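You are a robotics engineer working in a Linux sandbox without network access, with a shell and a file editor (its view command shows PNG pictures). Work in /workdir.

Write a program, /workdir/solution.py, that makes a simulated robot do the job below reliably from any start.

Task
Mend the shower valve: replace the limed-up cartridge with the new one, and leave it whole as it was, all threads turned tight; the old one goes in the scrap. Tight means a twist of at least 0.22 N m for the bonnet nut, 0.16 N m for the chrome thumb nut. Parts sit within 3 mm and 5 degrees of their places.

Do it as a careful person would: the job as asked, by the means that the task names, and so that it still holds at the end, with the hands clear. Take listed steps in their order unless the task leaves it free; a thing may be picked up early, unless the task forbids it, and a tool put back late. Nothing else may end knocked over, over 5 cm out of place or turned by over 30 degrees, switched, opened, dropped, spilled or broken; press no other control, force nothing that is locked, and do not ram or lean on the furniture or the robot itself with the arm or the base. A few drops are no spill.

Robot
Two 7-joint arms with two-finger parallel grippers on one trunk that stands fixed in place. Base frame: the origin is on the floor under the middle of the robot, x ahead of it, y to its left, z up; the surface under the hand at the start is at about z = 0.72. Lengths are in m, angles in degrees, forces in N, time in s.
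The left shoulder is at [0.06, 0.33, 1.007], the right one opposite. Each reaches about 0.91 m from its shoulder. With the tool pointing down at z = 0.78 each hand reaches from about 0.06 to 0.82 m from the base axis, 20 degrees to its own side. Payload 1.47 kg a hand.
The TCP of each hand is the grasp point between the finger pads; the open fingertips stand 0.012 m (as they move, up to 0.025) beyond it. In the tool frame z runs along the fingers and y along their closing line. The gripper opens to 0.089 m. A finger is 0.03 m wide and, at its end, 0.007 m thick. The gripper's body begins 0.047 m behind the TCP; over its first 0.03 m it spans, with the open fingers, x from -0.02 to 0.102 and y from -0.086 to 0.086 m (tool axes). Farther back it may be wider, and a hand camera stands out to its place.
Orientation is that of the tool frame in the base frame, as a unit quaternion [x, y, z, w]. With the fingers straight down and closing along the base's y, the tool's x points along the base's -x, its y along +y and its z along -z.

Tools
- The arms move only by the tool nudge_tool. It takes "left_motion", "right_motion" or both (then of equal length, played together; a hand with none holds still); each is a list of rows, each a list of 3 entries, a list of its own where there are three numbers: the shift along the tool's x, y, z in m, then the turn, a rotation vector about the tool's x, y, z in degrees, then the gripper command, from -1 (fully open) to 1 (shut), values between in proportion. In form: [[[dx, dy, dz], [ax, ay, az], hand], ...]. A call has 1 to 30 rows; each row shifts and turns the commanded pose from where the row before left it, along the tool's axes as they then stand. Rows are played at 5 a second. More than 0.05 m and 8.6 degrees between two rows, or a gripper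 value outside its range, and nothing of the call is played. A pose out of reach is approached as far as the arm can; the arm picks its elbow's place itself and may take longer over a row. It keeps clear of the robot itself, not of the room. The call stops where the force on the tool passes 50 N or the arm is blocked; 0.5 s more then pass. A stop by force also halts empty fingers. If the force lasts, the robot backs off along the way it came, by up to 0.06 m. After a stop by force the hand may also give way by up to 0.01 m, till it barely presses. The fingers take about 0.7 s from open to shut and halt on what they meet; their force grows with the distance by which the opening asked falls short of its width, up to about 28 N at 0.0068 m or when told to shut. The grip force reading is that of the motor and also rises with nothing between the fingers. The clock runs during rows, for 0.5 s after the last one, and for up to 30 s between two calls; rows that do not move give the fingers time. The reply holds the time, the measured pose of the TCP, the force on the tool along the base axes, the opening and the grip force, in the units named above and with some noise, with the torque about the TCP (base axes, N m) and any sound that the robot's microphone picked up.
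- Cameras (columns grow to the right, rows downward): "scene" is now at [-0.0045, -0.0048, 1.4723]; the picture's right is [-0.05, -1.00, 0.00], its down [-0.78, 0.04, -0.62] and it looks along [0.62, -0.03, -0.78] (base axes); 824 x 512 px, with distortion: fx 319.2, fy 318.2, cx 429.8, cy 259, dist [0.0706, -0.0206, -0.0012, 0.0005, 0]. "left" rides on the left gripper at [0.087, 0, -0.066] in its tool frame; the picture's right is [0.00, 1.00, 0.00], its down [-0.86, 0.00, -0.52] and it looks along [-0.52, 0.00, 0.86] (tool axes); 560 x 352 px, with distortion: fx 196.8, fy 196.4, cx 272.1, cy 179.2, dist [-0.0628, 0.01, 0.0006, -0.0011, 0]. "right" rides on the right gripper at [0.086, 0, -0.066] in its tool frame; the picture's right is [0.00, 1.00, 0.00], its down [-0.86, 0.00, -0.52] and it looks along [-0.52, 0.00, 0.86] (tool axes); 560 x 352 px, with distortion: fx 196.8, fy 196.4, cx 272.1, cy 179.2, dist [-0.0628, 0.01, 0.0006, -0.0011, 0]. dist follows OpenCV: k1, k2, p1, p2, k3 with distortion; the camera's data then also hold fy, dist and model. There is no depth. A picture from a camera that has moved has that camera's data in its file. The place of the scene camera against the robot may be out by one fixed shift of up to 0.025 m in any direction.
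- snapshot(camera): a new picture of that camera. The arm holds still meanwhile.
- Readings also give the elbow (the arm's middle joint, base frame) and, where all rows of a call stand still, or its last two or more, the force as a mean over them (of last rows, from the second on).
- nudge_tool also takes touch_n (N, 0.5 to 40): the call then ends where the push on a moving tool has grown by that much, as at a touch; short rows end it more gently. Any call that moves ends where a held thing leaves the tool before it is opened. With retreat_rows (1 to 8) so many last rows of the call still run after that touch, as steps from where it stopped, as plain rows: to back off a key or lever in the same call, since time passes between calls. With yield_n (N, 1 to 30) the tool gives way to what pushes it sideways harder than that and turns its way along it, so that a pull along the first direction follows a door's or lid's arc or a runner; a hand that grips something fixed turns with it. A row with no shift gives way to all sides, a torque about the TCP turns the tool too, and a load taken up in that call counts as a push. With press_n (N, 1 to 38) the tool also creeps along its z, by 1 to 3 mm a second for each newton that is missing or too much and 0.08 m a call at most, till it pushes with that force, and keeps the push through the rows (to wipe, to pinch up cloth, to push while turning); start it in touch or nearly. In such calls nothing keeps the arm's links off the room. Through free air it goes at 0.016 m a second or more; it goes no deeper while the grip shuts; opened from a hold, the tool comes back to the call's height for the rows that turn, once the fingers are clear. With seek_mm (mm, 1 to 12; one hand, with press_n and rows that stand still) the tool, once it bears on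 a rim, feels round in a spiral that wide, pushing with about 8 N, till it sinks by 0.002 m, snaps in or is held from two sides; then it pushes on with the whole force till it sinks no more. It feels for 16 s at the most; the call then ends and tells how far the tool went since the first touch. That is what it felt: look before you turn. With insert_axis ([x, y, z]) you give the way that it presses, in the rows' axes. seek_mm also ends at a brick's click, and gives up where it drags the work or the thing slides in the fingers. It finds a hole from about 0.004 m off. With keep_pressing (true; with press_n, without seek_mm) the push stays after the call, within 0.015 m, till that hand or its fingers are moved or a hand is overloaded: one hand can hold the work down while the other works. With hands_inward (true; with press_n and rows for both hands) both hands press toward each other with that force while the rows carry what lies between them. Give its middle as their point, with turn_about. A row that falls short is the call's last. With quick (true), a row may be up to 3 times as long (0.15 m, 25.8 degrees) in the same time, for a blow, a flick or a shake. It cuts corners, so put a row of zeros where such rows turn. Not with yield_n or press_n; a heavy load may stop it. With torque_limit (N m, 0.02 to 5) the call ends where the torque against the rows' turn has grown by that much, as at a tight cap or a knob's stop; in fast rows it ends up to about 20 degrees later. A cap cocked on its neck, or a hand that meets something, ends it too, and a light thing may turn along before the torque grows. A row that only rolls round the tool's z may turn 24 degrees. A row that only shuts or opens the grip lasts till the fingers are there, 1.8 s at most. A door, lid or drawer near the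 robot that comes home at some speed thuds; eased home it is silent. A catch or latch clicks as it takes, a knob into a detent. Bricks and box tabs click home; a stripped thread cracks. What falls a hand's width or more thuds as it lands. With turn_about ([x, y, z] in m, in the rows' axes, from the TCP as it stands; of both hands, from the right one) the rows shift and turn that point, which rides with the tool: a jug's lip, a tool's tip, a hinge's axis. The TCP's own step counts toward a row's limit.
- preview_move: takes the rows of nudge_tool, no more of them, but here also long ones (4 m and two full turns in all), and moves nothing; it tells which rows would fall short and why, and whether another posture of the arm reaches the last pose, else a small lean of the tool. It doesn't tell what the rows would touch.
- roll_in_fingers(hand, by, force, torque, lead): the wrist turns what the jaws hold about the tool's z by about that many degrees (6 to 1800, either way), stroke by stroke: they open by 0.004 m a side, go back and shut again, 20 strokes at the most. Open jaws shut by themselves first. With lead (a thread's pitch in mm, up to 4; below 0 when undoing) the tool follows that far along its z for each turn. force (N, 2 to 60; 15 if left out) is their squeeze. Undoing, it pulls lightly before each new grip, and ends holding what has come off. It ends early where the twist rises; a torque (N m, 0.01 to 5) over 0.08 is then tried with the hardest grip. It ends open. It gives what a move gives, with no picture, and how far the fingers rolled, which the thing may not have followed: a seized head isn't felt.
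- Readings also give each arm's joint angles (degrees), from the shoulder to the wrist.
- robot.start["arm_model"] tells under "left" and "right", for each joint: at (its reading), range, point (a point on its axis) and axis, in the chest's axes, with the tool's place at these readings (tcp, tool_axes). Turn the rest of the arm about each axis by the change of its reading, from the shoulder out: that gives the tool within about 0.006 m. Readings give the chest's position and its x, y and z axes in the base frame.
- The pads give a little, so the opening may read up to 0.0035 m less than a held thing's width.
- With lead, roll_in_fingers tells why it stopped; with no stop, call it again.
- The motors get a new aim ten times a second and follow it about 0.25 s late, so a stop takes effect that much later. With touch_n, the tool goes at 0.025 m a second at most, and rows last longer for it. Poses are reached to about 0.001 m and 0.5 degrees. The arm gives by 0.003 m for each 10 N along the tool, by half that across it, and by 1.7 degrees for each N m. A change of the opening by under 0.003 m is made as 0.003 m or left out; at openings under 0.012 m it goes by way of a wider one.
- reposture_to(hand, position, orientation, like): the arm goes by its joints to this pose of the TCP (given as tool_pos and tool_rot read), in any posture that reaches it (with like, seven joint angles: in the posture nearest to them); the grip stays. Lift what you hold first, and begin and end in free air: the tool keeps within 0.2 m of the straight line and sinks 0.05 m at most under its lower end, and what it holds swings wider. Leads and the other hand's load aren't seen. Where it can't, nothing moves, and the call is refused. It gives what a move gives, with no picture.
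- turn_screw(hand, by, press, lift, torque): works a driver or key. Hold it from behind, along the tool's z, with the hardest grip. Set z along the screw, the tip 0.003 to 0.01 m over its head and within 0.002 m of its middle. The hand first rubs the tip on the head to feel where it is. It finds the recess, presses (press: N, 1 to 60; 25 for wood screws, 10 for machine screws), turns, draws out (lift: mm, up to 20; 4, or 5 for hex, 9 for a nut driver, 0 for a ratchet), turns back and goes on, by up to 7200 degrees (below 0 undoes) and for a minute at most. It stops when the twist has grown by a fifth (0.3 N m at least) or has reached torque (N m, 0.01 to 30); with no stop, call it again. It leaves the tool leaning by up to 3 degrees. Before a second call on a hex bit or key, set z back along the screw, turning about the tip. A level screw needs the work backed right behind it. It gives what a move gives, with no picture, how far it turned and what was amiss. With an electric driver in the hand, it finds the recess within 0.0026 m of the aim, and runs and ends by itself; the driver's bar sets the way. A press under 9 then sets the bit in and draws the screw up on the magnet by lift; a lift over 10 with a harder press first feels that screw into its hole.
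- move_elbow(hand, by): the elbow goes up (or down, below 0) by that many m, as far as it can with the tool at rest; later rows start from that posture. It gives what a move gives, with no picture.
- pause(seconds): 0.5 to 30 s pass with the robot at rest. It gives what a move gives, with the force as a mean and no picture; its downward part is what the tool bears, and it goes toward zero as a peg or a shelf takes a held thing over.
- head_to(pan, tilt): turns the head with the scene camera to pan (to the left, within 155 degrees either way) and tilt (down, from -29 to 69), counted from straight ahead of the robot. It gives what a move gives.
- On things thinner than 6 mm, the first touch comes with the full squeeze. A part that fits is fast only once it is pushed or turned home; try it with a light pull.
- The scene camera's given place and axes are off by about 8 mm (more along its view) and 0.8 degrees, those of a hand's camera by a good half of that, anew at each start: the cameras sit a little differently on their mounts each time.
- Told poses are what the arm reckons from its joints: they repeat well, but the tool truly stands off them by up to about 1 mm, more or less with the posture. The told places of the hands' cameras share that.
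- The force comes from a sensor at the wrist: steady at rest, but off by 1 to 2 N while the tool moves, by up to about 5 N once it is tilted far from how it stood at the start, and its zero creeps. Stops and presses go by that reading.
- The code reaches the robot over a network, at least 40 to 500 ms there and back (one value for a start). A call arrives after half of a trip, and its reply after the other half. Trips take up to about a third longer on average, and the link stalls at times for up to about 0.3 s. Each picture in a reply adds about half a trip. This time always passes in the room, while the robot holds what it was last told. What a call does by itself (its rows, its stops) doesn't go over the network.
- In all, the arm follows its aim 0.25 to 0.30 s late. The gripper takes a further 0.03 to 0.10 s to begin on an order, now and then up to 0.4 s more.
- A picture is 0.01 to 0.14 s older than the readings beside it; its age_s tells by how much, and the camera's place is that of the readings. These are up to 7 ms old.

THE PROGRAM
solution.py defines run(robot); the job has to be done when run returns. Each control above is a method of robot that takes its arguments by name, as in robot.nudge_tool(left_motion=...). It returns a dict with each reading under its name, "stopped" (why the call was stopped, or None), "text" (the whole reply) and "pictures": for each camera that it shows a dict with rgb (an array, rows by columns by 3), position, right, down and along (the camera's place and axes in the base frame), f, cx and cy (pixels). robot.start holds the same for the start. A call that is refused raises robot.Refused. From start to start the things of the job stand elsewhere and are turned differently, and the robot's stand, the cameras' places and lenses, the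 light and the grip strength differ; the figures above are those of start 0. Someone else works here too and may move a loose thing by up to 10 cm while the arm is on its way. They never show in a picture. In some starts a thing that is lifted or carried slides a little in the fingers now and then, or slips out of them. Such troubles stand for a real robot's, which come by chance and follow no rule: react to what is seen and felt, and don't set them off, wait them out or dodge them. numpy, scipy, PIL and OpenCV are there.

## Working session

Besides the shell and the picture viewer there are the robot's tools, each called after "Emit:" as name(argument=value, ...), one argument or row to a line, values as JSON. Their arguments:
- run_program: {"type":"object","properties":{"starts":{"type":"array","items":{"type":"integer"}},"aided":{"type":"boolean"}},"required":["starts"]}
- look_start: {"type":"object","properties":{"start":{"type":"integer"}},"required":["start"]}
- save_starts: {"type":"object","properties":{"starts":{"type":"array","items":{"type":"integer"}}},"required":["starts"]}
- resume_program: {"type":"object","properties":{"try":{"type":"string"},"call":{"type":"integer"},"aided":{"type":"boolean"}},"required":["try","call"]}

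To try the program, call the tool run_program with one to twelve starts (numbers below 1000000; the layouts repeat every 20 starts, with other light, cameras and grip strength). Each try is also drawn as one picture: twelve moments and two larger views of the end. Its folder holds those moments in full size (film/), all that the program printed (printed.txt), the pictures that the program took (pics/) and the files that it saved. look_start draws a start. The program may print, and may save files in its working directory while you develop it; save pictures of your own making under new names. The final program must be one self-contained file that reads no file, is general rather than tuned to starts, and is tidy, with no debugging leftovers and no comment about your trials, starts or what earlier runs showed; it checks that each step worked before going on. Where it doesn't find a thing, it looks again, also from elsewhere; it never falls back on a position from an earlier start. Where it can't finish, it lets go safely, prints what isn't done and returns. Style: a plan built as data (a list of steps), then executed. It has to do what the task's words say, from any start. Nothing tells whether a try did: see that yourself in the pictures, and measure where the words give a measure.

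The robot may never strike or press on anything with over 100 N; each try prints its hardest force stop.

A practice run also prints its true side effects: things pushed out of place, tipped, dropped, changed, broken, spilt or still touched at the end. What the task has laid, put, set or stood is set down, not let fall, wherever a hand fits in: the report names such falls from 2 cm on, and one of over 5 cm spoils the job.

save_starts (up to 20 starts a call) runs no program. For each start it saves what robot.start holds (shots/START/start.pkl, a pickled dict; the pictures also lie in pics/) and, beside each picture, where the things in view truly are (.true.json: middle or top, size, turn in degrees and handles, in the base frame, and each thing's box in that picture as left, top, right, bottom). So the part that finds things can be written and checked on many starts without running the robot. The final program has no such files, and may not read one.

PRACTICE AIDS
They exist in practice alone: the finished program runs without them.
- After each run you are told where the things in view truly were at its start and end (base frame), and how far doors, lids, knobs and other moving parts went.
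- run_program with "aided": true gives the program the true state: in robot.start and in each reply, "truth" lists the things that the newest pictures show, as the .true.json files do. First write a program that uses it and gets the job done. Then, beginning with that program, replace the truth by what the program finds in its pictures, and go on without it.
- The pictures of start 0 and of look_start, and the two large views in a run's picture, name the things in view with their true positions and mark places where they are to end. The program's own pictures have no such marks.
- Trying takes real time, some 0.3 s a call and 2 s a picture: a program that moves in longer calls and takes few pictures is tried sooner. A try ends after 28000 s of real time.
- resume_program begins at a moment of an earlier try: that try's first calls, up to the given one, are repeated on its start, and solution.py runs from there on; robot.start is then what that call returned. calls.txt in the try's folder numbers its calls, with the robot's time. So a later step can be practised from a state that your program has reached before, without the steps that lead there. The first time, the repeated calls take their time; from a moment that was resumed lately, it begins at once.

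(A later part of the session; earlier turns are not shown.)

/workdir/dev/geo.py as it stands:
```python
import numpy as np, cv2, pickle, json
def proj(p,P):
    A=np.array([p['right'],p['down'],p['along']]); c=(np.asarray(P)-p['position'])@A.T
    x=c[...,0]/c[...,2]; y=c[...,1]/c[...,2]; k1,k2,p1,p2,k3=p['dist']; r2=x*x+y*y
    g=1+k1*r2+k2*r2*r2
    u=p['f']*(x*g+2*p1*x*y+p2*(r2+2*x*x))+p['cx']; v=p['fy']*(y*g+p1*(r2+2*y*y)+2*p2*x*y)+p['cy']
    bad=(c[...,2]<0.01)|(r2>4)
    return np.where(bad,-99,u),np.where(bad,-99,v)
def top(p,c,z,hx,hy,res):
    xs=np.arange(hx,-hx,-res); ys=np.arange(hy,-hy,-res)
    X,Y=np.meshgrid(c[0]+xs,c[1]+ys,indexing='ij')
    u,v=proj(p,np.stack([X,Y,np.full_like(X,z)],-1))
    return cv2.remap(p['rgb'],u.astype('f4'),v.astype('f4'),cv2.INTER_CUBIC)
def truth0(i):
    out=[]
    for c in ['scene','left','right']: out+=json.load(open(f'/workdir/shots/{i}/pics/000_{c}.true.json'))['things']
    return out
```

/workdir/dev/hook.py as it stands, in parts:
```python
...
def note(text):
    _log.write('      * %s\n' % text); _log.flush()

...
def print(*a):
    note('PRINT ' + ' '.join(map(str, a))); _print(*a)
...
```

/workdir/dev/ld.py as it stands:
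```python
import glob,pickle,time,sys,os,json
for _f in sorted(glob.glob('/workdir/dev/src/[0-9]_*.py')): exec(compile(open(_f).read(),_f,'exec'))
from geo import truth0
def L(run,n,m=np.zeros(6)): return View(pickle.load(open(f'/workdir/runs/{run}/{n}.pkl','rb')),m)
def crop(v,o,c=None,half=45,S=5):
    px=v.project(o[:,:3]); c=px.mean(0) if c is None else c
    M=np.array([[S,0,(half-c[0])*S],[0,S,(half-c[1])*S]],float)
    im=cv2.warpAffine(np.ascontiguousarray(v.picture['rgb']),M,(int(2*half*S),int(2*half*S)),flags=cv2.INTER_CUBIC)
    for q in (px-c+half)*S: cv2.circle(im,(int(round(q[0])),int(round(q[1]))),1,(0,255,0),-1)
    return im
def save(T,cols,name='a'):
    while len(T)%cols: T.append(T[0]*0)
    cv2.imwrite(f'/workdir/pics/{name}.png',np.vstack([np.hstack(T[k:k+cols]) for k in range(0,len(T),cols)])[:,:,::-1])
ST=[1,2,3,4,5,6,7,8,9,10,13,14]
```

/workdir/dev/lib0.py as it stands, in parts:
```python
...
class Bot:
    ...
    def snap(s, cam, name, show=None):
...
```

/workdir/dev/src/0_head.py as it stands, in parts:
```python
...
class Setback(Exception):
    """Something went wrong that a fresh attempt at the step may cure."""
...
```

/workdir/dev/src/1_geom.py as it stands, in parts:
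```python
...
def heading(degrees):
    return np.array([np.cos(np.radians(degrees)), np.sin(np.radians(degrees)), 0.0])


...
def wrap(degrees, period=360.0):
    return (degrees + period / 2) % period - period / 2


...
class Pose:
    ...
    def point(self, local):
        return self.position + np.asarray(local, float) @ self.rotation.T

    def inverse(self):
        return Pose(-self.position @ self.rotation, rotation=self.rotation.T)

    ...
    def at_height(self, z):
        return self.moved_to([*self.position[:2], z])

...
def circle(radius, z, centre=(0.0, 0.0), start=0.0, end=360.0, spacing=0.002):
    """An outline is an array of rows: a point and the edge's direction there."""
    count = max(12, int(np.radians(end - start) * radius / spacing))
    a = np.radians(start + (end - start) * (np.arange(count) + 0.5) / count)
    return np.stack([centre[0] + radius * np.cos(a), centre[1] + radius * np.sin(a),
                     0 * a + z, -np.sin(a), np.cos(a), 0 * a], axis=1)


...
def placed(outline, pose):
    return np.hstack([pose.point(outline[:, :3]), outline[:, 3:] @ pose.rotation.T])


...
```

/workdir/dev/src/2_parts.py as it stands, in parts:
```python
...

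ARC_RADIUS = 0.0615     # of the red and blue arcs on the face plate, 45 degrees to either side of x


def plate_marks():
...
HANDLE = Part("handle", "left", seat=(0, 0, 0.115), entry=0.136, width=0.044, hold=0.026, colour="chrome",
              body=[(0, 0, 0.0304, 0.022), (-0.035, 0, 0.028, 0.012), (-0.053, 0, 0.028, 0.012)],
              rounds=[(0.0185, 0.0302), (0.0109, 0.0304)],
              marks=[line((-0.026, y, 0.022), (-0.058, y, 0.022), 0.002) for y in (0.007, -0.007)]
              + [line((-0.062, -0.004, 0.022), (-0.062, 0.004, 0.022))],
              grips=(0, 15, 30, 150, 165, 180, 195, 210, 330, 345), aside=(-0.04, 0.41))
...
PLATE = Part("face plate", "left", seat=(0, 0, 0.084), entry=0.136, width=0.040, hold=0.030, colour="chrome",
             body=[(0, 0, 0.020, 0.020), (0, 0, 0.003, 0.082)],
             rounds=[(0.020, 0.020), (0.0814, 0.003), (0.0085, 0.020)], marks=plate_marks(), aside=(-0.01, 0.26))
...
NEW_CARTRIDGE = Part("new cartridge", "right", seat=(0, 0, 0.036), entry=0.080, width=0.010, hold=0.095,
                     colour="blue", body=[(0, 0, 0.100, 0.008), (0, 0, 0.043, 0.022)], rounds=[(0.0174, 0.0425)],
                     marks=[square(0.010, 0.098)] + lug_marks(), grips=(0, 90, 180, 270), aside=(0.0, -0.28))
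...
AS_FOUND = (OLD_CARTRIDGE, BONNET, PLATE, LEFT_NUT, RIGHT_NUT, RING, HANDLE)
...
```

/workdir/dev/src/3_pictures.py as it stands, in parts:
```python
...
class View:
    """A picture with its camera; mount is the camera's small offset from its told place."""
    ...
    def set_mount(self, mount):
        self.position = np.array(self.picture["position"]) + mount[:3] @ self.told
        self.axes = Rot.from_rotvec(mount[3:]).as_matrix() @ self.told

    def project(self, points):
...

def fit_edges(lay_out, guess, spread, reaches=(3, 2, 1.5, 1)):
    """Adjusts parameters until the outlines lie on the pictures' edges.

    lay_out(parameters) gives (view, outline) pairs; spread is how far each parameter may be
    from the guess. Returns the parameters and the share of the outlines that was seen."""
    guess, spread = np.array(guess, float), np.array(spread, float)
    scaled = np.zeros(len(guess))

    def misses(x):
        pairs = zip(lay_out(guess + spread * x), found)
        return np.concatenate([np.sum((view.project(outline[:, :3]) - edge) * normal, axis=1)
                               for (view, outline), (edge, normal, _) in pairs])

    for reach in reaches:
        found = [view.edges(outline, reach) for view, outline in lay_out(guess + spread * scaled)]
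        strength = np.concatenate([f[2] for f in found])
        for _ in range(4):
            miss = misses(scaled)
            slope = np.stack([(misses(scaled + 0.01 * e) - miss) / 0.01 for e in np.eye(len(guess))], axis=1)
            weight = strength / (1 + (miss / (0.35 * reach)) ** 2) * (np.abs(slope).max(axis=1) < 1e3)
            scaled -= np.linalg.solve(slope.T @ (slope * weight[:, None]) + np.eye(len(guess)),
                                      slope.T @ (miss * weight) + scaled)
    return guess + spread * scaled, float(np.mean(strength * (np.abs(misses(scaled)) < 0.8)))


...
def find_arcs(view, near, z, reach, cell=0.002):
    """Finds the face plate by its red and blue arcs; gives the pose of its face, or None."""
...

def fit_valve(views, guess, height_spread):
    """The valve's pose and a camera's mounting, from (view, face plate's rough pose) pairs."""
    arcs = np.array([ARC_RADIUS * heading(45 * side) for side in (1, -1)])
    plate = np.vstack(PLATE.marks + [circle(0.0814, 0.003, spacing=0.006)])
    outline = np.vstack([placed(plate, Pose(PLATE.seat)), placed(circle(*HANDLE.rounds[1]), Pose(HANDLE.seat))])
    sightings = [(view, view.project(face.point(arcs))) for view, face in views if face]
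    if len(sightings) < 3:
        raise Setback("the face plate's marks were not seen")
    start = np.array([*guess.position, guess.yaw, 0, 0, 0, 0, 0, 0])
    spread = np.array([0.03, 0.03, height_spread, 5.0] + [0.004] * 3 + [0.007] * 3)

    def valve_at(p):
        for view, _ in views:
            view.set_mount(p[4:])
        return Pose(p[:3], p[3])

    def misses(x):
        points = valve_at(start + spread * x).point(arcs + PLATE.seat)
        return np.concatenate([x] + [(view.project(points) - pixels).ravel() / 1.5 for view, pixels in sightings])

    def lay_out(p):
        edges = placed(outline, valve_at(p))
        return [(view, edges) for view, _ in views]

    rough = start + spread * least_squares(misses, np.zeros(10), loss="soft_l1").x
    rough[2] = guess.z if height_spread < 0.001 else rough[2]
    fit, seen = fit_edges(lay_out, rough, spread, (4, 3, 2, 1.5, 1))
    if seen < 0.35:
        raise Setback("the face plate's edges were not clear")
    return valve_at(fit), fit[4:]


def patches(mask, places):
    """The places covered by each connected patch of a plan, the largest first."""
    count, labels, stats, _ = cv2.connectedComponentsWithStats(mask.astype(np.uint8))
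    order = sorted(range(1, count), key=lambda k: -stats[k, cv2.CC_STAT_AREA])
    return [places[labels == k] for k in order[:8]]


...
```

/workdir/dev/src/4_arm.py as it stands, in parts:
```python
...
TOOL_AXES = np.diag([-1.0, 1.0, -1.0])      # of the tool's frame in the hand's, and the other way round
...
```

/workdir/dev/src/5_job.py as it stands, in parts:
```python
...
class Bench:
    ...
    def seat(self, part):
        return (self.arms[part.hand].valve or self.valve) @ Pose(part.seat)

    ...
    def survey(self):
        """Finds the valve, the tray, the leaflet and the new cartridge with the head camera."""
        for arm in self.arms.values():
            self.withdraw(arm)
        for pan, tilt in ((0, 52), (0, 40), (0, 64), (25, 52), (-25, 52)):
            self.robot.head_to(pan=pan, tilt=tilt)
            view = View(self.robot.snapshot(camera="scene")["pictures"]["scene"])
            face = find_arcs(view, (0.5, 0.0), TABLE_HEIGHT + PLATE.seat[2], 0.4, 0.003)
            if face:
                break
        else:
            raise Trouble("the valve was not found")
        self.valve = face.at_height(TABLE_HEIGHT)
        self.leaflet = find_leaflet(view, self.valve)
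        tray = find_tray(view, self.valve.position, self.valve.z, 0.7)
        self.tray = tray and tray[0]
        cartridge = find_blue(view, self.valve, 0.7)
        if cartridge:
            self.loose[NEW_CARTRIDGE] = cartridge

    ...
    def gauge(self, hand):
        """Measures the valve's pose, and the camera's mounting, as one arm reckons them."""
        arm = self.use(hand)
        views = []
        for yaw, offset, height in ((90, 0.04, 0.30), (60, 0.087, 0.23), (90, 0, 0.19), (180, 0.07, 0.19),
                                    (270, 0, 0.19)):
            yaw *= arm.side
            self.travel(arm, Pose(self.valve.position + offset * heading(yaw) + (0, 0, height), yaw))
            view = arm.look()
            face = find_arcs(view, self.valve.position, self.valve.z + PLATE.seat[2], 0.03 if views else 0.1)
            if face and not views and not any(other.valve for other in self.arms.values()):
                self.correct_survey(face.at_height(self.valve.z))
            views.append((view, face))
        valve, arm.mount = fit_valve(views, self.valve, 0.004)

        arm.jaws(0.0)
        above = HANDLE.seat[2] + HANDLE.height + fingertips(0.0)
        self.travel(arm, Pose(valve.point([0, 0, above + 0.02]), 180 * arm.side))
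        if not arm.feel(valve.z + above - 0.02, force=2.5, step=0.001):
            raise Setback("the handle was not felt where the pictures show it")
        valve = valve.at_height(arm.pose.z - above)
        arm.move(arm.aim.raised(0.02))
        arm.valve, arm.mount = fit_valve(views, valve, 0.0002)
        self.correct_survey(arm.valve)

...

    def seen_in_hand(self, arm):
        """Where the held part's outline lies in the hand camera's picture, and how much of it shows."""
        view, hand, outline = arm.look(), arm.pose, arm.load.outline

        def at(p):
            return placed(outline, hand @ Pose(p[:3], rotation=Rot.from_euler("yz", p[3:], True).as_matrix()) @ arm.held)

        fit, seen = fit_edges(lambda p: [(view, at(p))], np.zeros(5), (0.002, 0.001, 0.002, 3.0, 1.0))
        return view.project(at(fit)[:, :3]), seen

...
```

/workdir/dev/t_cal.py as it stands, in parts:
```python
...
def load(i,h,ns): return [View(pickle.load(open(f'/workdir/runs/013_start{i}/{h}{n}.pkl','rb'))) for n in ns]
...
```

```bash
cd /workdir/dev; cat >> ld.py <<'E'
def P(run,n):
    d=pickle.load(open(f'/workdir/runs/{run}/p{int(n):03d}.pkl','rb')); d['rgb']=cv2.imdecode(d['rgb'],1)
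    v=View(d,d.get('mount',np.zeros(6))); v.d=d; v.n=int(n); v.run=run; return v
def snaps(run,who):
    return [int(l.split()[0]) for l in open(f'/workdir/runs/{run}/trace.txt') if ' snap ' in l and l.strip().endswith(who)]
PARTS={p.name:p for p in AS_FOUND+(NEW_CARTRIDGE,)}
TN={'handle':'shower handle','left thumb nut':'chrome thumb nut','right thumb nut':'chrome thumb nut','old cartridge':'limed-up cartridge'}
def hand_of(v,h):
    r=v.d['readings']; return Pose(r[h+'_tool_pos'],rotation=Rot.from_quat(r[h+'_tool_rot']).as_matrix()@TOOL_AXES)
def truth_of(v,part,near):
    T=[t for t in v.d['truth'] or [] if t['name']==TN.get(part.name,part.name)]
    if not T: return None
    t=min(T,key=lambda t:np.linalg.norm(np.array(t['centre'])-near)); yaw=t['yaw']+90
    off=0.02 if part is HANDLE else 0.002 if 'cartridge' in part.name else 0
    p=Pose(np.array(t['centre'])+off*heading(yaw)-(0,0,part.height/2),yaw); p.tilt=t.get('tilt'); return p
def part_of(v): return [p for n,p in PARTS.items() if v.d['step'].endswith(n)][0]
E
cat > t_slid.py <<'E'
from ld import *
for run in sys.argv[1:]:
    S=snaps(run,'seen_in_hand'); tr=open(f'/workdir/runs/{run}/trace.txt').read()
    for n in S:
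        m=re.search(r'\n%d snap[^\n]*\n(?: +T [^\n]*\n)* +\* slid ([\d.]+)'%n,tr)
        if not m: continue
        a,b=P(run,S[S.index(n)-1]),P(run,n); part=part_of(a); rel=[]
        for v in (a,b):
            h=hand_of(v,part.hand); t=truth_of(v,part,h.position)
            if t is None: break
            r=h.inverse()@t; rel.append([*(r.position*1000),wrap(r.yaw),t.tilt])
        if len(rel)<2: print(run,n,part.name,'no truth'); continue
        d=np.subtract(rel[1],rel[0]); s=float(m.group(1))
        if s>1.2 or np.abs(d[:3]).max()>1.6 or rel[1][4]>2: print(run[4:],a.n,n,part.name,'slid',s,'true d',d.round(1),'rel',np.round(rel[1],1))
E
python3 t_slid.py $(cd ../runs; ls -d 015*); cd ../runs; for i in 23 27 24 25 31; do echo "#### $i"; grep -B7 -A3 'PRINT.*\(come to stand\|slipped\|not close\|would not\)' 015_start$i/trace.txt | cut -c1-230; done
```

```text
start21 199 201 new cartridge slid 0.25 true d [ 0.6 -1.8  0.6  0.2  0. ] rel [ -0.   -0.8 -95.6  89.8   0. ]
start21 227 229 bonnet nut slid 1.37 true d [-2.9  0.1  0.1  0.3  0. ] rel [  -1.5   -0.5  -37.9 -107.8    0. ]
start21 246 248 bonnet nut slid 2.05 true d [-1.6 -0.3 -1.3  2.6  0. ] rel [  -0.3   -0.7  -38.7 -101.4    0. ]
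start21 379 381 left thumb nut slid 0.19 true d [-2.2 -0.6 -0.   0.4  0. ] rel [  -0.6   -1.1  -26.2 -104.5    0. ]
start22 398 400 handle slid 2.73 true d [0.  0.5 0.1 0.3 0. ] rel [  0.4   0.3 -26.9 -34.    0. ]
start23 206 208 new cartridge slid 2.34 true d [-0.4  0.4 -4.6  0.   0. ] rel [  0.1   0.1 -99.7  90.    0. ]
start24 205 207 new cartridge slid 2.76 true d [ 0.5  0.5 -5.   0.5  0. ] rel [   0.8    0.5 -100.4   90.1    0. ]
start24 244 246 new cartridge slid 2.12 true d [ 1.3  0.6 -2.2 -0.2  0. ] rel [  0.5   0.1 -97.2  89.7   0. ]
start24 294 296 bonnet nut slid 0.9 true d [-1.9 -0.6 -0.8 -0.7  1. ] rel [ -1.2  -0.6 -39.1 -78.7   1. ]
start24 402 404 left thumb nut slid 0.14 true d [-2.2  0.3 -0.3 -0.4  0. ] rel [ -1.2  -0.1 -27.8 -90.7   0. ]
start24 471 473 handle slid 1.4 true d [-0.2  0.1 -2.2 -0.6  3. ] rel [  1.1   0.2 -29.  -33.6   3. ]
start26 206 208 new cartridge slid 1.46 true d [-6.000e-01 -2.000e-01  3.000e-01 -3.594e+02  0.000e+00] rel [  -0.7   -0.2  -95.1 -179.9    0. ]
start26 250 252 bonnet nut slid 1.28 true d [ 1.7  1.3 -0.7  0.4  0. ] rel [  1.    1.2 -38.   72.5   0. ]
start27 347 349 left thumb nut slid 0.07 true d [-2.3 -0.5 -0.7 -0.1  1. ] rel [ -0.8  -0.8 -27.3 -90.1   1. ]
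start27 422 424 handle slid 2.75 true d [ 0.9 -0.1 -3.5 -0.2  4. ] rel [  1.3   0.1 -29.9 -34.1   4. ]
start27 440 442 handle slid 2.54 true d [ 0.1 -0.8 -0.1  0.3  0. ] rel [  1.1  -0.3 -26.4 -33.5   0. ]
start27 463 465 handle slid 1.59 true d [-0.4  0.3 -0.5  0.4  0. ] rel [  1.3   0.3 -27.3 -33.5   0. ]
start29 213 215 bonnet nut slid 1.08 true d [-1.6 -0.1 -1.3 -0.6  0. ] rel [ -0.4  -0.5 -39.3 104.2   0. ]
start31 263 265 bonnet nut slid 0.22 true d [-1.7 -0.2 -0.6  0.5  0. ] rel [  -1.3   -0.9  -38.7 -105.3    0. ]
start31 330 332 right thumb nut slid 2.71 true d [ 0.1 -1.1 -0.3  0.2  0. ] rel [  -0.7   -0.6  -27.  -135.     0. ]
start31 348 350 right thumb nut slid 2.74 true d [ 0.  -0.5  0.5 -0.   0. ] rel [  -0.5   -0.2  -26.3 -133.8    1. ]
#### 23
        T stop ring 0.617 0.370 0.725 y-30 t0
        T bonnet nut 0.613 0.471 0.735 y-60 t0
        T limed-up cartridge 0.707 0.271 0.896 y60 t1
182 t878 l scrap>set_down>travel p 0.7354 0.3092 0.8646 e 0.2 -0.1 -120.1 F -0.2 -0.4 -0.3 Tz -0.01 g 0.0100 28 j7 54 
        T limed-up cartridge 0.737 0.307 0.800 y60 t1
183 t881 l scrap>set_down>feel p 0.7356 0.3089 0.8387 e 0.2 -0.1 -120.1 F -0.3 -0.1 0.2 Tz -0.02 g 0.0100 28 j7 53 stopped in row 6 (left hand): touch
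        T limed-up cartridge 0.737 0.307 0.774 y60 t1
      * PRINT put the old cartridge in the scrap: the old cartridge did not come to stand where it should
184 t884 l _run_code>back_off>feel p 0.7353 0.3099 0.8787 e 0.2 -0.1 -120.1 F -0.1 -0.2 -0.9 Tz -0.01 g 0.0100 28 j7 54 
        T limed-up cartridge 0.737 0.308 0.814 y60 t1
185 t886 l _run_code>scrap>travel p 0.7110 0.2682 0.9612 e -0.0 0.2 -120.1 F -0.5 -0.5 -0.8 Tz -0.02 g 0.0100 28 j7 59 
--
250 t1039 r fit>insert>feel p 0.5753 -0.0497 0.8551 e -0.3 -0.0 -92.8 F 0.9 1.4 -1.5 Tz 0.01 g 0.0100 28 j7 -46 
        T new cartridge 0.573 -0.050 0.807 y-93 t1
251 t1041 r fit>insert>feel p 0.5758 -0.0495 0.8540 e -0.2 -0.1 -92.8 F 0.5 0.4 -0.9 Tz 0.01 g 0.0100 28 j7 -46 stopped in row 4 (right hand): touch
252 t1058 r _run_code>fit>insert p 0.5725 -0.0509 0.8542 e 1.3 0.7 -92.6 F 7.3 4.4 3.9 Tz 0.10 g 0.0100 28 j7 -46 the right tool went since the first touch: [-0.0031, -0.0011, 0.0002]
253 t1060 r fit>insert>feel p 0.5727 -0.0513 0.8542 e 1.0 0.7 -92.1 F 1.3 1.0 -0.5 Tz 0.01 g 0.0100 28 j7 -46 stopped in row 4 (right hand): touch
254 t1064 r fit>insert>feel p 0.5733 -0.0516 0.8989 e 1.0 0.7 -92.1 F 0.6 0.3 -1.8 Tz 0.01 g 0.0100 28 j7 -48 
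        T new cartridge 0.572 -0.051 0.851 y-92 t2
      * PRINT fit the new cartridge: the new cartridge would not go onto its seat
255 t1066 r _run_code>back_off>feel p 0.5739 -0.0517 0.9396 e 1.0 0.7 -92.1 F 0.9 0.4 -1.8 Tz 0.01 g 0.0100 28 j7 -49 
        T new cartridge 0.573 -0.051 0.892 y-92 t2
256 t1070 r put_aside>set_down>travel p 0.5359 -0.3706 0.8601 e 0.0 -0.2 -90.2 F 0.7 0.3 -1.6 Tz 0.01 g 0.0100 28 j7 -91 
#### 27
58 t119 l lift_off>grip>jaws p 0.5240 -0.1017 0.8613 e -0.2 0.2 29.9 F 0.1 -0.1 -0.2 Tz 0.01 g 0.0441 27 j7 -96 
59 t121 l take_off>lift_off>feel p 0.5240 -0.1008 0.8921 e -0.3 0.1 29.9 F -0.1 0.1 -2.1 Tz 0.00 g 0.0435 27 j7 -96 
        T shower handle 0.505 -0.099 0.865 y-92 t0
60 t126 l put_aside>set_down>travel p 0.4841 0.3182 0.7899 e 0.1 0.2 60.4 F 0.2 -0.1 -1.6 Tz 0.01 g 0.0435 28 j7 -115 
        T shower handle 0.467 0.310 0.762 y-61 t0
61 t128 l put_aside>set_down>feel p 0.4839 0.3185 0.7625 e 0.1 0.2 60.4 F 0.3 -0.2 -0.4 Tz 0.02 g 0.0435 28 j7 -113 stopped in row 6 (left hand): touch
        T shower handle 0.467 0.310 0.735 y-61 t0
      * PRINT take off the handle: the handle did not come to stand where it should
62 t130 l _run_code>back_off>feel p 0.4839 0.3182 0.8026 e 0.1 0.2 60.3 F 0.1 0.0 -1.9 Tz 0.01 g 0.0435 28 j7 -116 
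        T shower handle 0.466 0.310 0.775 y-61 t0
63 t132 l put_aside>set_down>travel p 0.4860 0.3184 0.7914 e -0.3 0.0 59.7 F -0.1 0.0 -1.8 Tz 0.01 g 0.0435 28 j7 -115 
#### 24
224 t919 r fit>grip>settle p 0.3352 -0.3186 0.8152 e 0.2 -0.0 -89.1 F -0.2 0.3 -0.2 Tz 0.03 g 0.0240 0 j7 -84 
225 t920 r fit>grip>settle p 0.3361 -0.3195 0.8149 e 0.2 -0.0 -89.0 F -0.5 -0.2 -0.5 Tz 0.03 g 0.0240 0 j7 -85 
226 t921 r fit>grip>settle p 0.3353 -0.3185 0.8161 e 0.2 -0.0 -89.0 F -0.1 0.4 -0.5 Tz 0.03 g 0.0240 0 j7 -84 
227 t923 r fit>grip>jaws p 0.3352 -0.3186 0.8159 e 0.2 -0.0 -89.0 F 0.0 0.0 -0.5 Tz 0.03 g 0.0100 28 j7 -84 
228 snap right _run_code>fit>seen_in_hand
229 t926 r _run_code>fit>travel p 0.3443 -0.2370 0.9370 e -0.0 -0.2 -89.0 F -0.5 0.3 -0.3 Tz 0.02 g 0.0000 21 j7 -73 heard: thud | stopped in row 10 (right hand): the held thing left the tool; the commanded pose is now the measure
        T new cartridge 0.337 -0.308 0.770 y-89 t0
      * PRINT fit the new cartridge: the new cartridge slipped out of the fingers
230 t927 r _run_code>back_off>jaws p 0.3444 -0.2366 0.9371 e 0.1 -0.2 -89.0 F -0.1 0.3 -0.6 Tz 0.03 g 0.0140 0 j7 -73 
231 t930 r _run_code>back_off>feel p 0.3441 -0.2368 0.9772 e 0.1 -0.2 -89.0 F 0.1 0.0 -0.4 Tz 0.02 g 0.0140 0 j7 -73 
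232 t933 r locate>look_for>travel p 0.3458 -0.3136 0.8598 e -0.0 -0.2 -89.0 F -0.1 0.0 -0.2 Tz 0.03 g 0.0140 0 j7 -83 
#### 25
325 t1307 l fit>grip>settle p 0.4363 0.4487 0.7638 e -0.0 0.3 119.7 F 0.7 0.0 0.4 Tz 0.00 g 0.0403 0 j7 -25 
326 t1308 l fit>grip>settle p 0.4349 0.4484 0.7640 e -0.0 0.3 119.7 F 0.7 -0.1 0.3 Tz 0.01 g 0.0403 0 j7 -25 
327 t1309 l fit>grip>settle p 0.4362 0.4495 0.7650 e -0.0 0.3 119.7 F 1.0 0.0 0.3 Tz 0.00 g 0.0403 0 j7 -25 
328 t1310 l fit>grip>settle p 0.4350 0.4495 0.7639 e -0.0 0.3 119.7 F 0.6 0.0 0.5 Tz 0.01 g 0.0403 0 j7 -25 
329 t1312 l fit>grip>feel p 0.4351 0.4495 0.7480 e -0.0 0.3 119.7 F 0.7 0.3 0.6 Tz 0.02 g 0.0403 0 j7 -25 
330 t1313 l fit>grip>settle p 0.4351 0.4494 0.7472 e -0.0 0.3 119.7 F 0.7 0.0 0.5 Tz 0.01 g 0.0403 0 j7 -25 
331 t1314 l fit>grip>jaws p 0.4352 0.4494 0.7474 e -0.0 0.3 119.7 F 0.6 -0.1 0.3 Tz 0.01 g 0.0000 21 j7 -25 
      * PRINT screw on the left thumb nut: the fingers did not close on the left thumb nut
332 t1316 l _run_code>back_off>jaws p 0.4352 0.4494 0.7473 e -0.0 0.3 119.7 F 0.6 0.3 0.6 Tz 0.01 g 0.0141 0 j7 -25 
333 t1318 l _run_code>back_off>feel p 0.4346 0.4495 0.7875 e -0.1 0.4 119.8 F 0.8 -0.2 0.6 Tz 0.01 g 0.0141 0 j7 -25 
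334 t1321 l locate>look_for>travel p 0.3942 0.5200 0.8105 e -0.0 0.3 119.7 F 1.0 -0.3 0.6 Tz 0.01 g 0.0141 0 j7 -36 
#### 31
215 t862 r fit>insert>feel p 0.4709 0.0013 0.8818 e -0.2 -0.0 -94.0 F 0.0 0.3 -0.1 Tz 0.00 g 0.0100 28 j7 -17 stopped in row 15 (right hand): touch
        T new cartridge 0.469 0.006 0.836 y-94 t1
216 t870 r _run_code>fit>insert p 0.4733 -0.0029 0.8572 e 0.9 -0.7 -94.3 F -0.3 0.1 0.1 Tz 0.01 g 0.0100 28 j7 -15 the right tool went since the first touch: [0.0022, -0.0049, -0.0247] | stopped in row 5 (right hand): it sank and 
        T new cartridge 0.472 0.001 0.812 y-94 t2
217 t871 r fit>insert>feel p 0.4734 -0.0029 0.8572 e 0.9 -0.7 -94.3 F -0.4 0.0 0.1 Tz 0.02 g 0.0100 28 j7 -15 stopped in row 4 (right hand): touch
218 t875 r fit>insert>feel p 0.4731 -0.0023 0.9009 e 1.0 -0.6 -94.3 F -0.2 0.0 -0.9 Tz 0.01 g 0.0100 28 j7 -17 
        T new cartridge 0.472 0.002 0.856 y-94 t2
      * PRINT fit the new cartridge: the new cartridge would not go onto its seat
219 t877 r _run_code>back_off>feel p 0.4733 -0.0025 0.9407 e 0.9 -0.7 -94.3 F -0.2 0.2 -1.1 Tz 0.01 g 0.0100 28 j7 -19 
        T new cartridge 0.472 0.002 0.895 y-94 t2
220 t881 r put_aside>set_down>travel p 0.4253 -0.3179 0.8614 e -0.0 0.2 -91.0 F -0.4 -0.1 -1.0 Tz 0.01 g 0.0100 28 j7 -42 
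```

```bash
cd /workdir/dev; grep -h 'valve \(left\|right\)' ../runs/015*/trace.txt | cut -c9-60 | paste - - ; cat > t_g.py <<'E'
from ld import *
T=[]
for i,k in ((31,0),(24,5),(26,5),(27,0)):
    run=f'015_start{i}'; S=snaps(run,'gauge')[k:k+5]
    V=np.array([t for t in truth0(i%20) if t['name']=='face plate'][0]['centre']); V[2]=0.72
    for n in S:
        v=P(run,n); v.set_mount(np.zeros(6)); f=find_arcs(v,V,0.804,0.03 if n!=S[0] else 0.1)
        print(i,n,None if f is None else (((f.position-V)[:2]*1000).round(),round(f.yaw)))
        T.append(cv2.resize(v.picture['rgb'],None,fx=0.6,fy=0.6,interpolation=cv2.INTER_AREA))
save(T,5)
E
python3 t_g.py
```

```text
valve left [ 0.5261 -0.0513  0.7203] -0.64 mount [ 0	valve right [ 0.5249 -0.0502  0.7204] 0.24 mount [ 0
valve left [0.5744 0.049  0.7202] -0.02 mount [-0.00	valve right [0.5753 0.0502 0.7207] 0.06 mount [-0.00
valve left [ 0.5753 -0.1002  0.7204] -0.05 mount [ 0	valve right [ 0.5755 -0.1003  0.7205] 0.20 mount [ 0
valve left [ 0.5757 -0.0496  0.7211] 0.07 mount [-0.	valve right [ 0.5751 -0.0501  0.7206] 0.06 mount [-0
valve left [ 3.743e-01 -4.000e-04  7.205e-01] -0.03 	valve right [3.747e-01 2.000e-04 7.203e-01] 0.12 mou
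valve left [ 0.4757 -0.0501  0.7208] -0.01 mount [ 0	valve right [ 0.4753 -0.0504  0.7206] -0.01 mount [-
valve left [0.5751 0.0503 0.7199] 0.01 mount [-0.005	valve right [0.5751 0.0493 0.7201] 0.18 mount [ 0.00
valve left [ 0.5238 -0.1013  0.7203] -0.31 mount [-0	valve right [ 0.5249 -0.1003  0.7204] 0.08 mount [-0
valve left [3.752e-01 1.000e-04 7.203e-01] -0.02 mou	valve right [3.754e-01 7.000e-04 7.209e-01] 0.12 mou
valve left [ 4.254e-01 -4.000e-04  7.206e-01] -0.16 	valve right [4.251e-01 1.000e-04 7.206e-01] 0.17 mou
valve left [0.5751 0.049  0.7207] -0.00 mount [-0.00	valve right [0.5743 0.0495 0.7201] -0.09 mount [-0.0
valve left [ 4.745e-01 -6.000e-04  7.205e-01] 0.22 m	valve right [0.4708 0.0012 0.7205] -1.02 mount [ 0.0
31 6 (array([-4., -4.]), 0)
31 8 (array([-4., -6.]), 0)
31 10 (array([-8.,  0.]), 0)
31 12 (array([-12.,   0.]), 0)
31 14 (array([-6.,  0.]), -4)
24 21 (array([ 2., -8.]), 0)
24 23 (array([ 0., -8.]), 0)
24 25 (array([ 4., -4.]), -4)
24 27 (array([6., 0.]), 0)
24 29 (array([0., 2.]), 0)
26 21 (array([-6.,  6.]), 0)
26 23 (array([-4.,  8.]), 0)
26 25 (array([-6.,  6.]), 0)
26 27 (array([-6., -6.]), 0)
26 29 (array([ 6., -6.]), 0)
27 6 (array([ 8., -2.]), 0)
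27 8 (array([6., 2.]), 0)
27 10 (array([ 8., -4.]), 0)
27 12 (array([ 2., -6.]), 0)
27 14 (array([-4.,  2.]), 0)
```

View /workdir/pics/a.png

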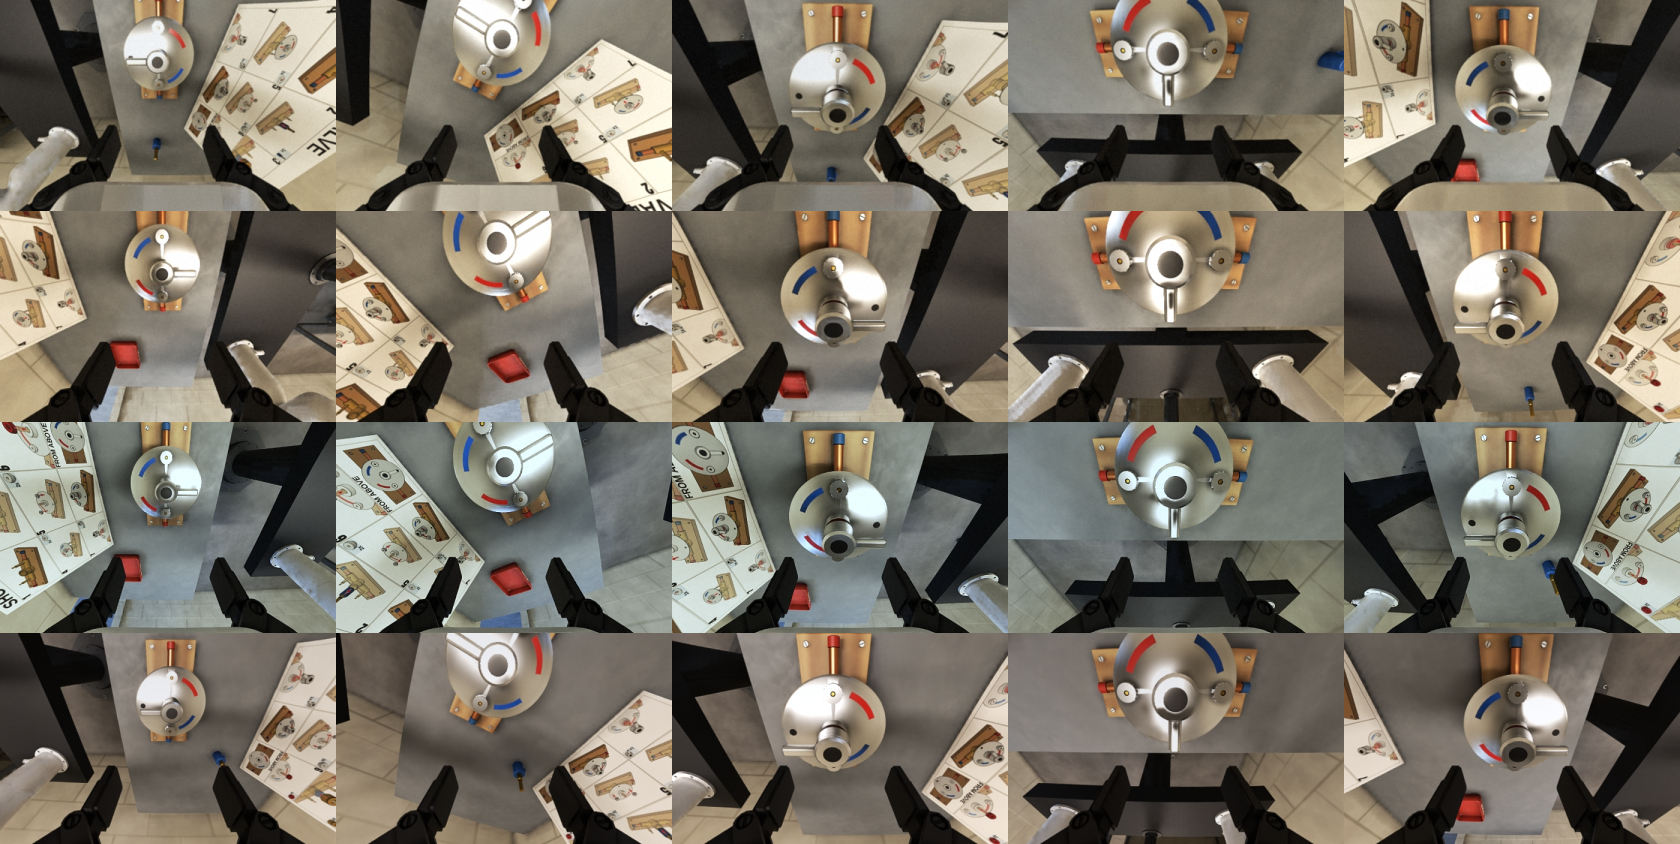

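```bash
cd /workdir/dev; python3 - <<'E'
s=open('src/3_pictures.py').read()
a=s.index('def fit_valve'); b=s.index('def patches(mask')
s=s[:a]+'''def fit_valve(views, guess, height_spread):
    """The valve's pose and a camera's mounting, from (view, rough pose of the plate's face) pairs."""
    arcs = np.array([ARC_RADIUS * heading(45 * side) for side in (1, -1)])
    plate = np.vstack(PLATE.marks + [circle(0.0814, 0.003, spacing=0.006)])
    outline = np.vstack([placed(plate, Pose(PLATE.seat)), placed(circle(*HANDLE.rounds[1]), Pose(HANDLE.seat))])
    sightings = [(view, view.project(face.point(arcs))) for view, face in views if face]
    if len(sightings) < 3:
        raise Setback("the face plate's marks were not seen")
    start = np.array([*guess.position, guess.yaw, 0, 0, 0, 0, 0, 0])
    spread = np.array([0.03, 0.03, height_spread, 3.0] + [0.004] * 3 + [0.007] * 3)

    def valve_at(p):
        for view, _ in views:
            view.set_mount(p[4:])
        return Pose(p[:3], p[3])

    def misses(x):
        points = valve_at(start + spread * x).point(arcs + (0, 0, FACE_HEIGHT))
        return np.concatenate([x] + [(view.project(points) - pixels).ravel() / 2 for view, pixels in sightings])

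    def lay_out(p):
        edges = placed(outline, valve_at(p))
        return [(view, edges) for view, _ in views]

    rough = start + spread * least_squares(misses, np.zeros(10), loss="soft_l1").x
    fit, seen = max((fit_edges(lay_out, start, spread, reaches, rough) for reaches in
                     ((8, 6, 4, 4, 3, 2, 1.5, 1), (4, 4, 3, 3, 2, 1.5, 1))), key=lambda result: result[1])
    note(f"valve seen {seen:.2f}")
    if seen < 0.55:
        raise Setback("the face plate's edges were not clear")
    return valve_at(fit), fit[4:]


'''+s[b:]
s=s.replace('''def fit_edges(lay_out, guess, spread, reaches=(3, 2, 1.5, 1)):''','''def fit_edges(lay_out, guess, spread, reaches=(3, 2, 1.5, 1), begin=None):''')
s=s.replace('''    scaled = np.zeros(len(guess))
''','''    scaled = np.zeros(len(guess)) if begin is None else (begin - guess) / spread
''')
open('src/3_pictures.py','w').write(s)
s=open('src/2_parts.py').read()
s=s.replace('''45 degrees to either side of x
''','''45 degrees to either side of x
FACE_HEIGHT = 0.087     # of that face over the table
''')
open('src/2_parts.py','w').write(s)
s=open('src/5_job.py').read()
s=s.replace('TABLE_HEIGHT + PLATE.seat[2]','TABLE_HEIGHT + FACE_HEIGHT').replace('self.valve.z + PLATE.seat[2]','self.valve.z + FACE_HEIGHT')
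open('src/5_job.py','w').write(s)
E
sed -i 's/^from geo import truth0/from geo import truth0\nNOTES=[]\ndef note(t): NOTES.append(t)/' ld.py
cat > t_g.py <<'E'
from ld import *
for i in range(20,32):
    run=f'015_start{i}'; SS=snaps(run,'gauge'); print(i,end=' ')
    V=np.array([t for t in truth0(i%20) if t['name']=='face plate'][0]['centre']); V[2]=0.72
    for k in range(0,len(SS),5):
        vs=[P(run,n) for n in SS[k:k+5]]
        for v in vs: v.set_mount(np.zeros(6))
        vs=[(v,find_arcs(v,V,0.807,0.03)) for v in vs]; g=vs[0][1].at_height(0.72); NOTES.clear()
        try:
            a,m=fit_valve(vs,g,0.004); b,m=fit_valve(vs,a.at_height(0.7204),0.0002)
            print(vs[0][0].d['step'][20],'z%.1f'%((a.z-0.72)*1000),((b.position-V)[:2]*1000).round(1),'%.2f'%b.yaw,*[x[-4:] for x in NOTES],end=' | ')
        except Setback as e: print('FAIL',NOTES,end=' | ')
    print()
E
time python3 t_g.py
```

```text
20 r z-1.2 [-0.1 -0.2] 0.24 0.81 0.81 | l z2.5 [-0.2 -0.2] 0.06 0.80 0.80 | 
21 r z-2.9 [0.3 0.2] 0.05 0.80 0.80 | l z1.0 [-0.6 -1. ] -0.03 0.80 0.80 | 
22 r z-0.5 [ 0.5 -0.3] 0.21 0.81 0.81 | l z-1.8 [ 0.4 -0.2] -0.05 0.78 0.78 | 
23 r z0.0 [ 0.  -0.1] 0.07 0.82 0.81 | l z-1.4 [0.7 0.4] 0.07 0.80 0.80 | 
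24 r z-1.5 [-0.3  0.2] 0.13 0.81 0.81 | l z1.5 [-0.8 -0.4] -0.17 0.78 0.78 | l z1.5 [-0.7 -0.4] -0.03 0.75 0.75 | 
25 r z0.8 [ 0.3 -0.4] -0.02 0.83 0.83 | l z3.7 [ 0.7 -0.1] -0.01 0.80 0.80 | 
26 r z-1.5 [ 0.1 -0.7] 0.17 0.78 0.78 | l z-2.2 [0.1 0.4] -0.04 0.83 0.76 | l z-1.8 [0.  0.2] -0.31 0.81 0.63 | 
27 r z1.5 [-0.2 -0.4] 0.06 0.85 0.85 | r z1.3 [-0.1 -0.3] 0.08 0.80 0.80 | l z-2.9 [-1.2 -1.3] -0.33 0.83 0.83 | 
28 r z3.0 [0.4 0.7] 0.12 0.83 0.83 | l z-0.4 [0.2 0.1] -0.03 0.82 0.82 | 
29 r z-1.1 [0.1 0.1] 0.17 0.81 0.81 | l z-3.3 [ 0.4 -0.3] -0.15 0.82 0.82 | 
30 r z0.1 [-0.7 -0.5] -0.08 0.80 0.80 | l z-5.3 [ 0.1 -1. ] 0.01 0.81 0.81 | 
31 r z-8.7 [-0.2 -0.5] -0.17 0.82 0.82 | l z-4.0 [-0.5 -0.6] 0.20 0.81 0.81 | 
real	0m41.547s
user	0m41.513s
sys	0m0.083s
```

```bash
cd /workdir/dev; cat > t_s2.py <<'E'
from ld import *
T=[]
for i,a,b in ((21,227,229),(21,246,248),(26,250,252),(22,398,400),(27,440,442),(27,422,424),(26,206,208),(23,206,208)):
    for n in (a,b):
        v=P(f'015_start{i}',n); name,p,R=v.d['held']; part=PARTS[name]; o=placed(part.outline,hand_of(v,part.hand)@Pose(p,rotation=R))
        T.append(crop(v,o[::2],half=66,S=3))
save(T,4)
E
python3 t_s2.py
```

```text
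(no output)
```

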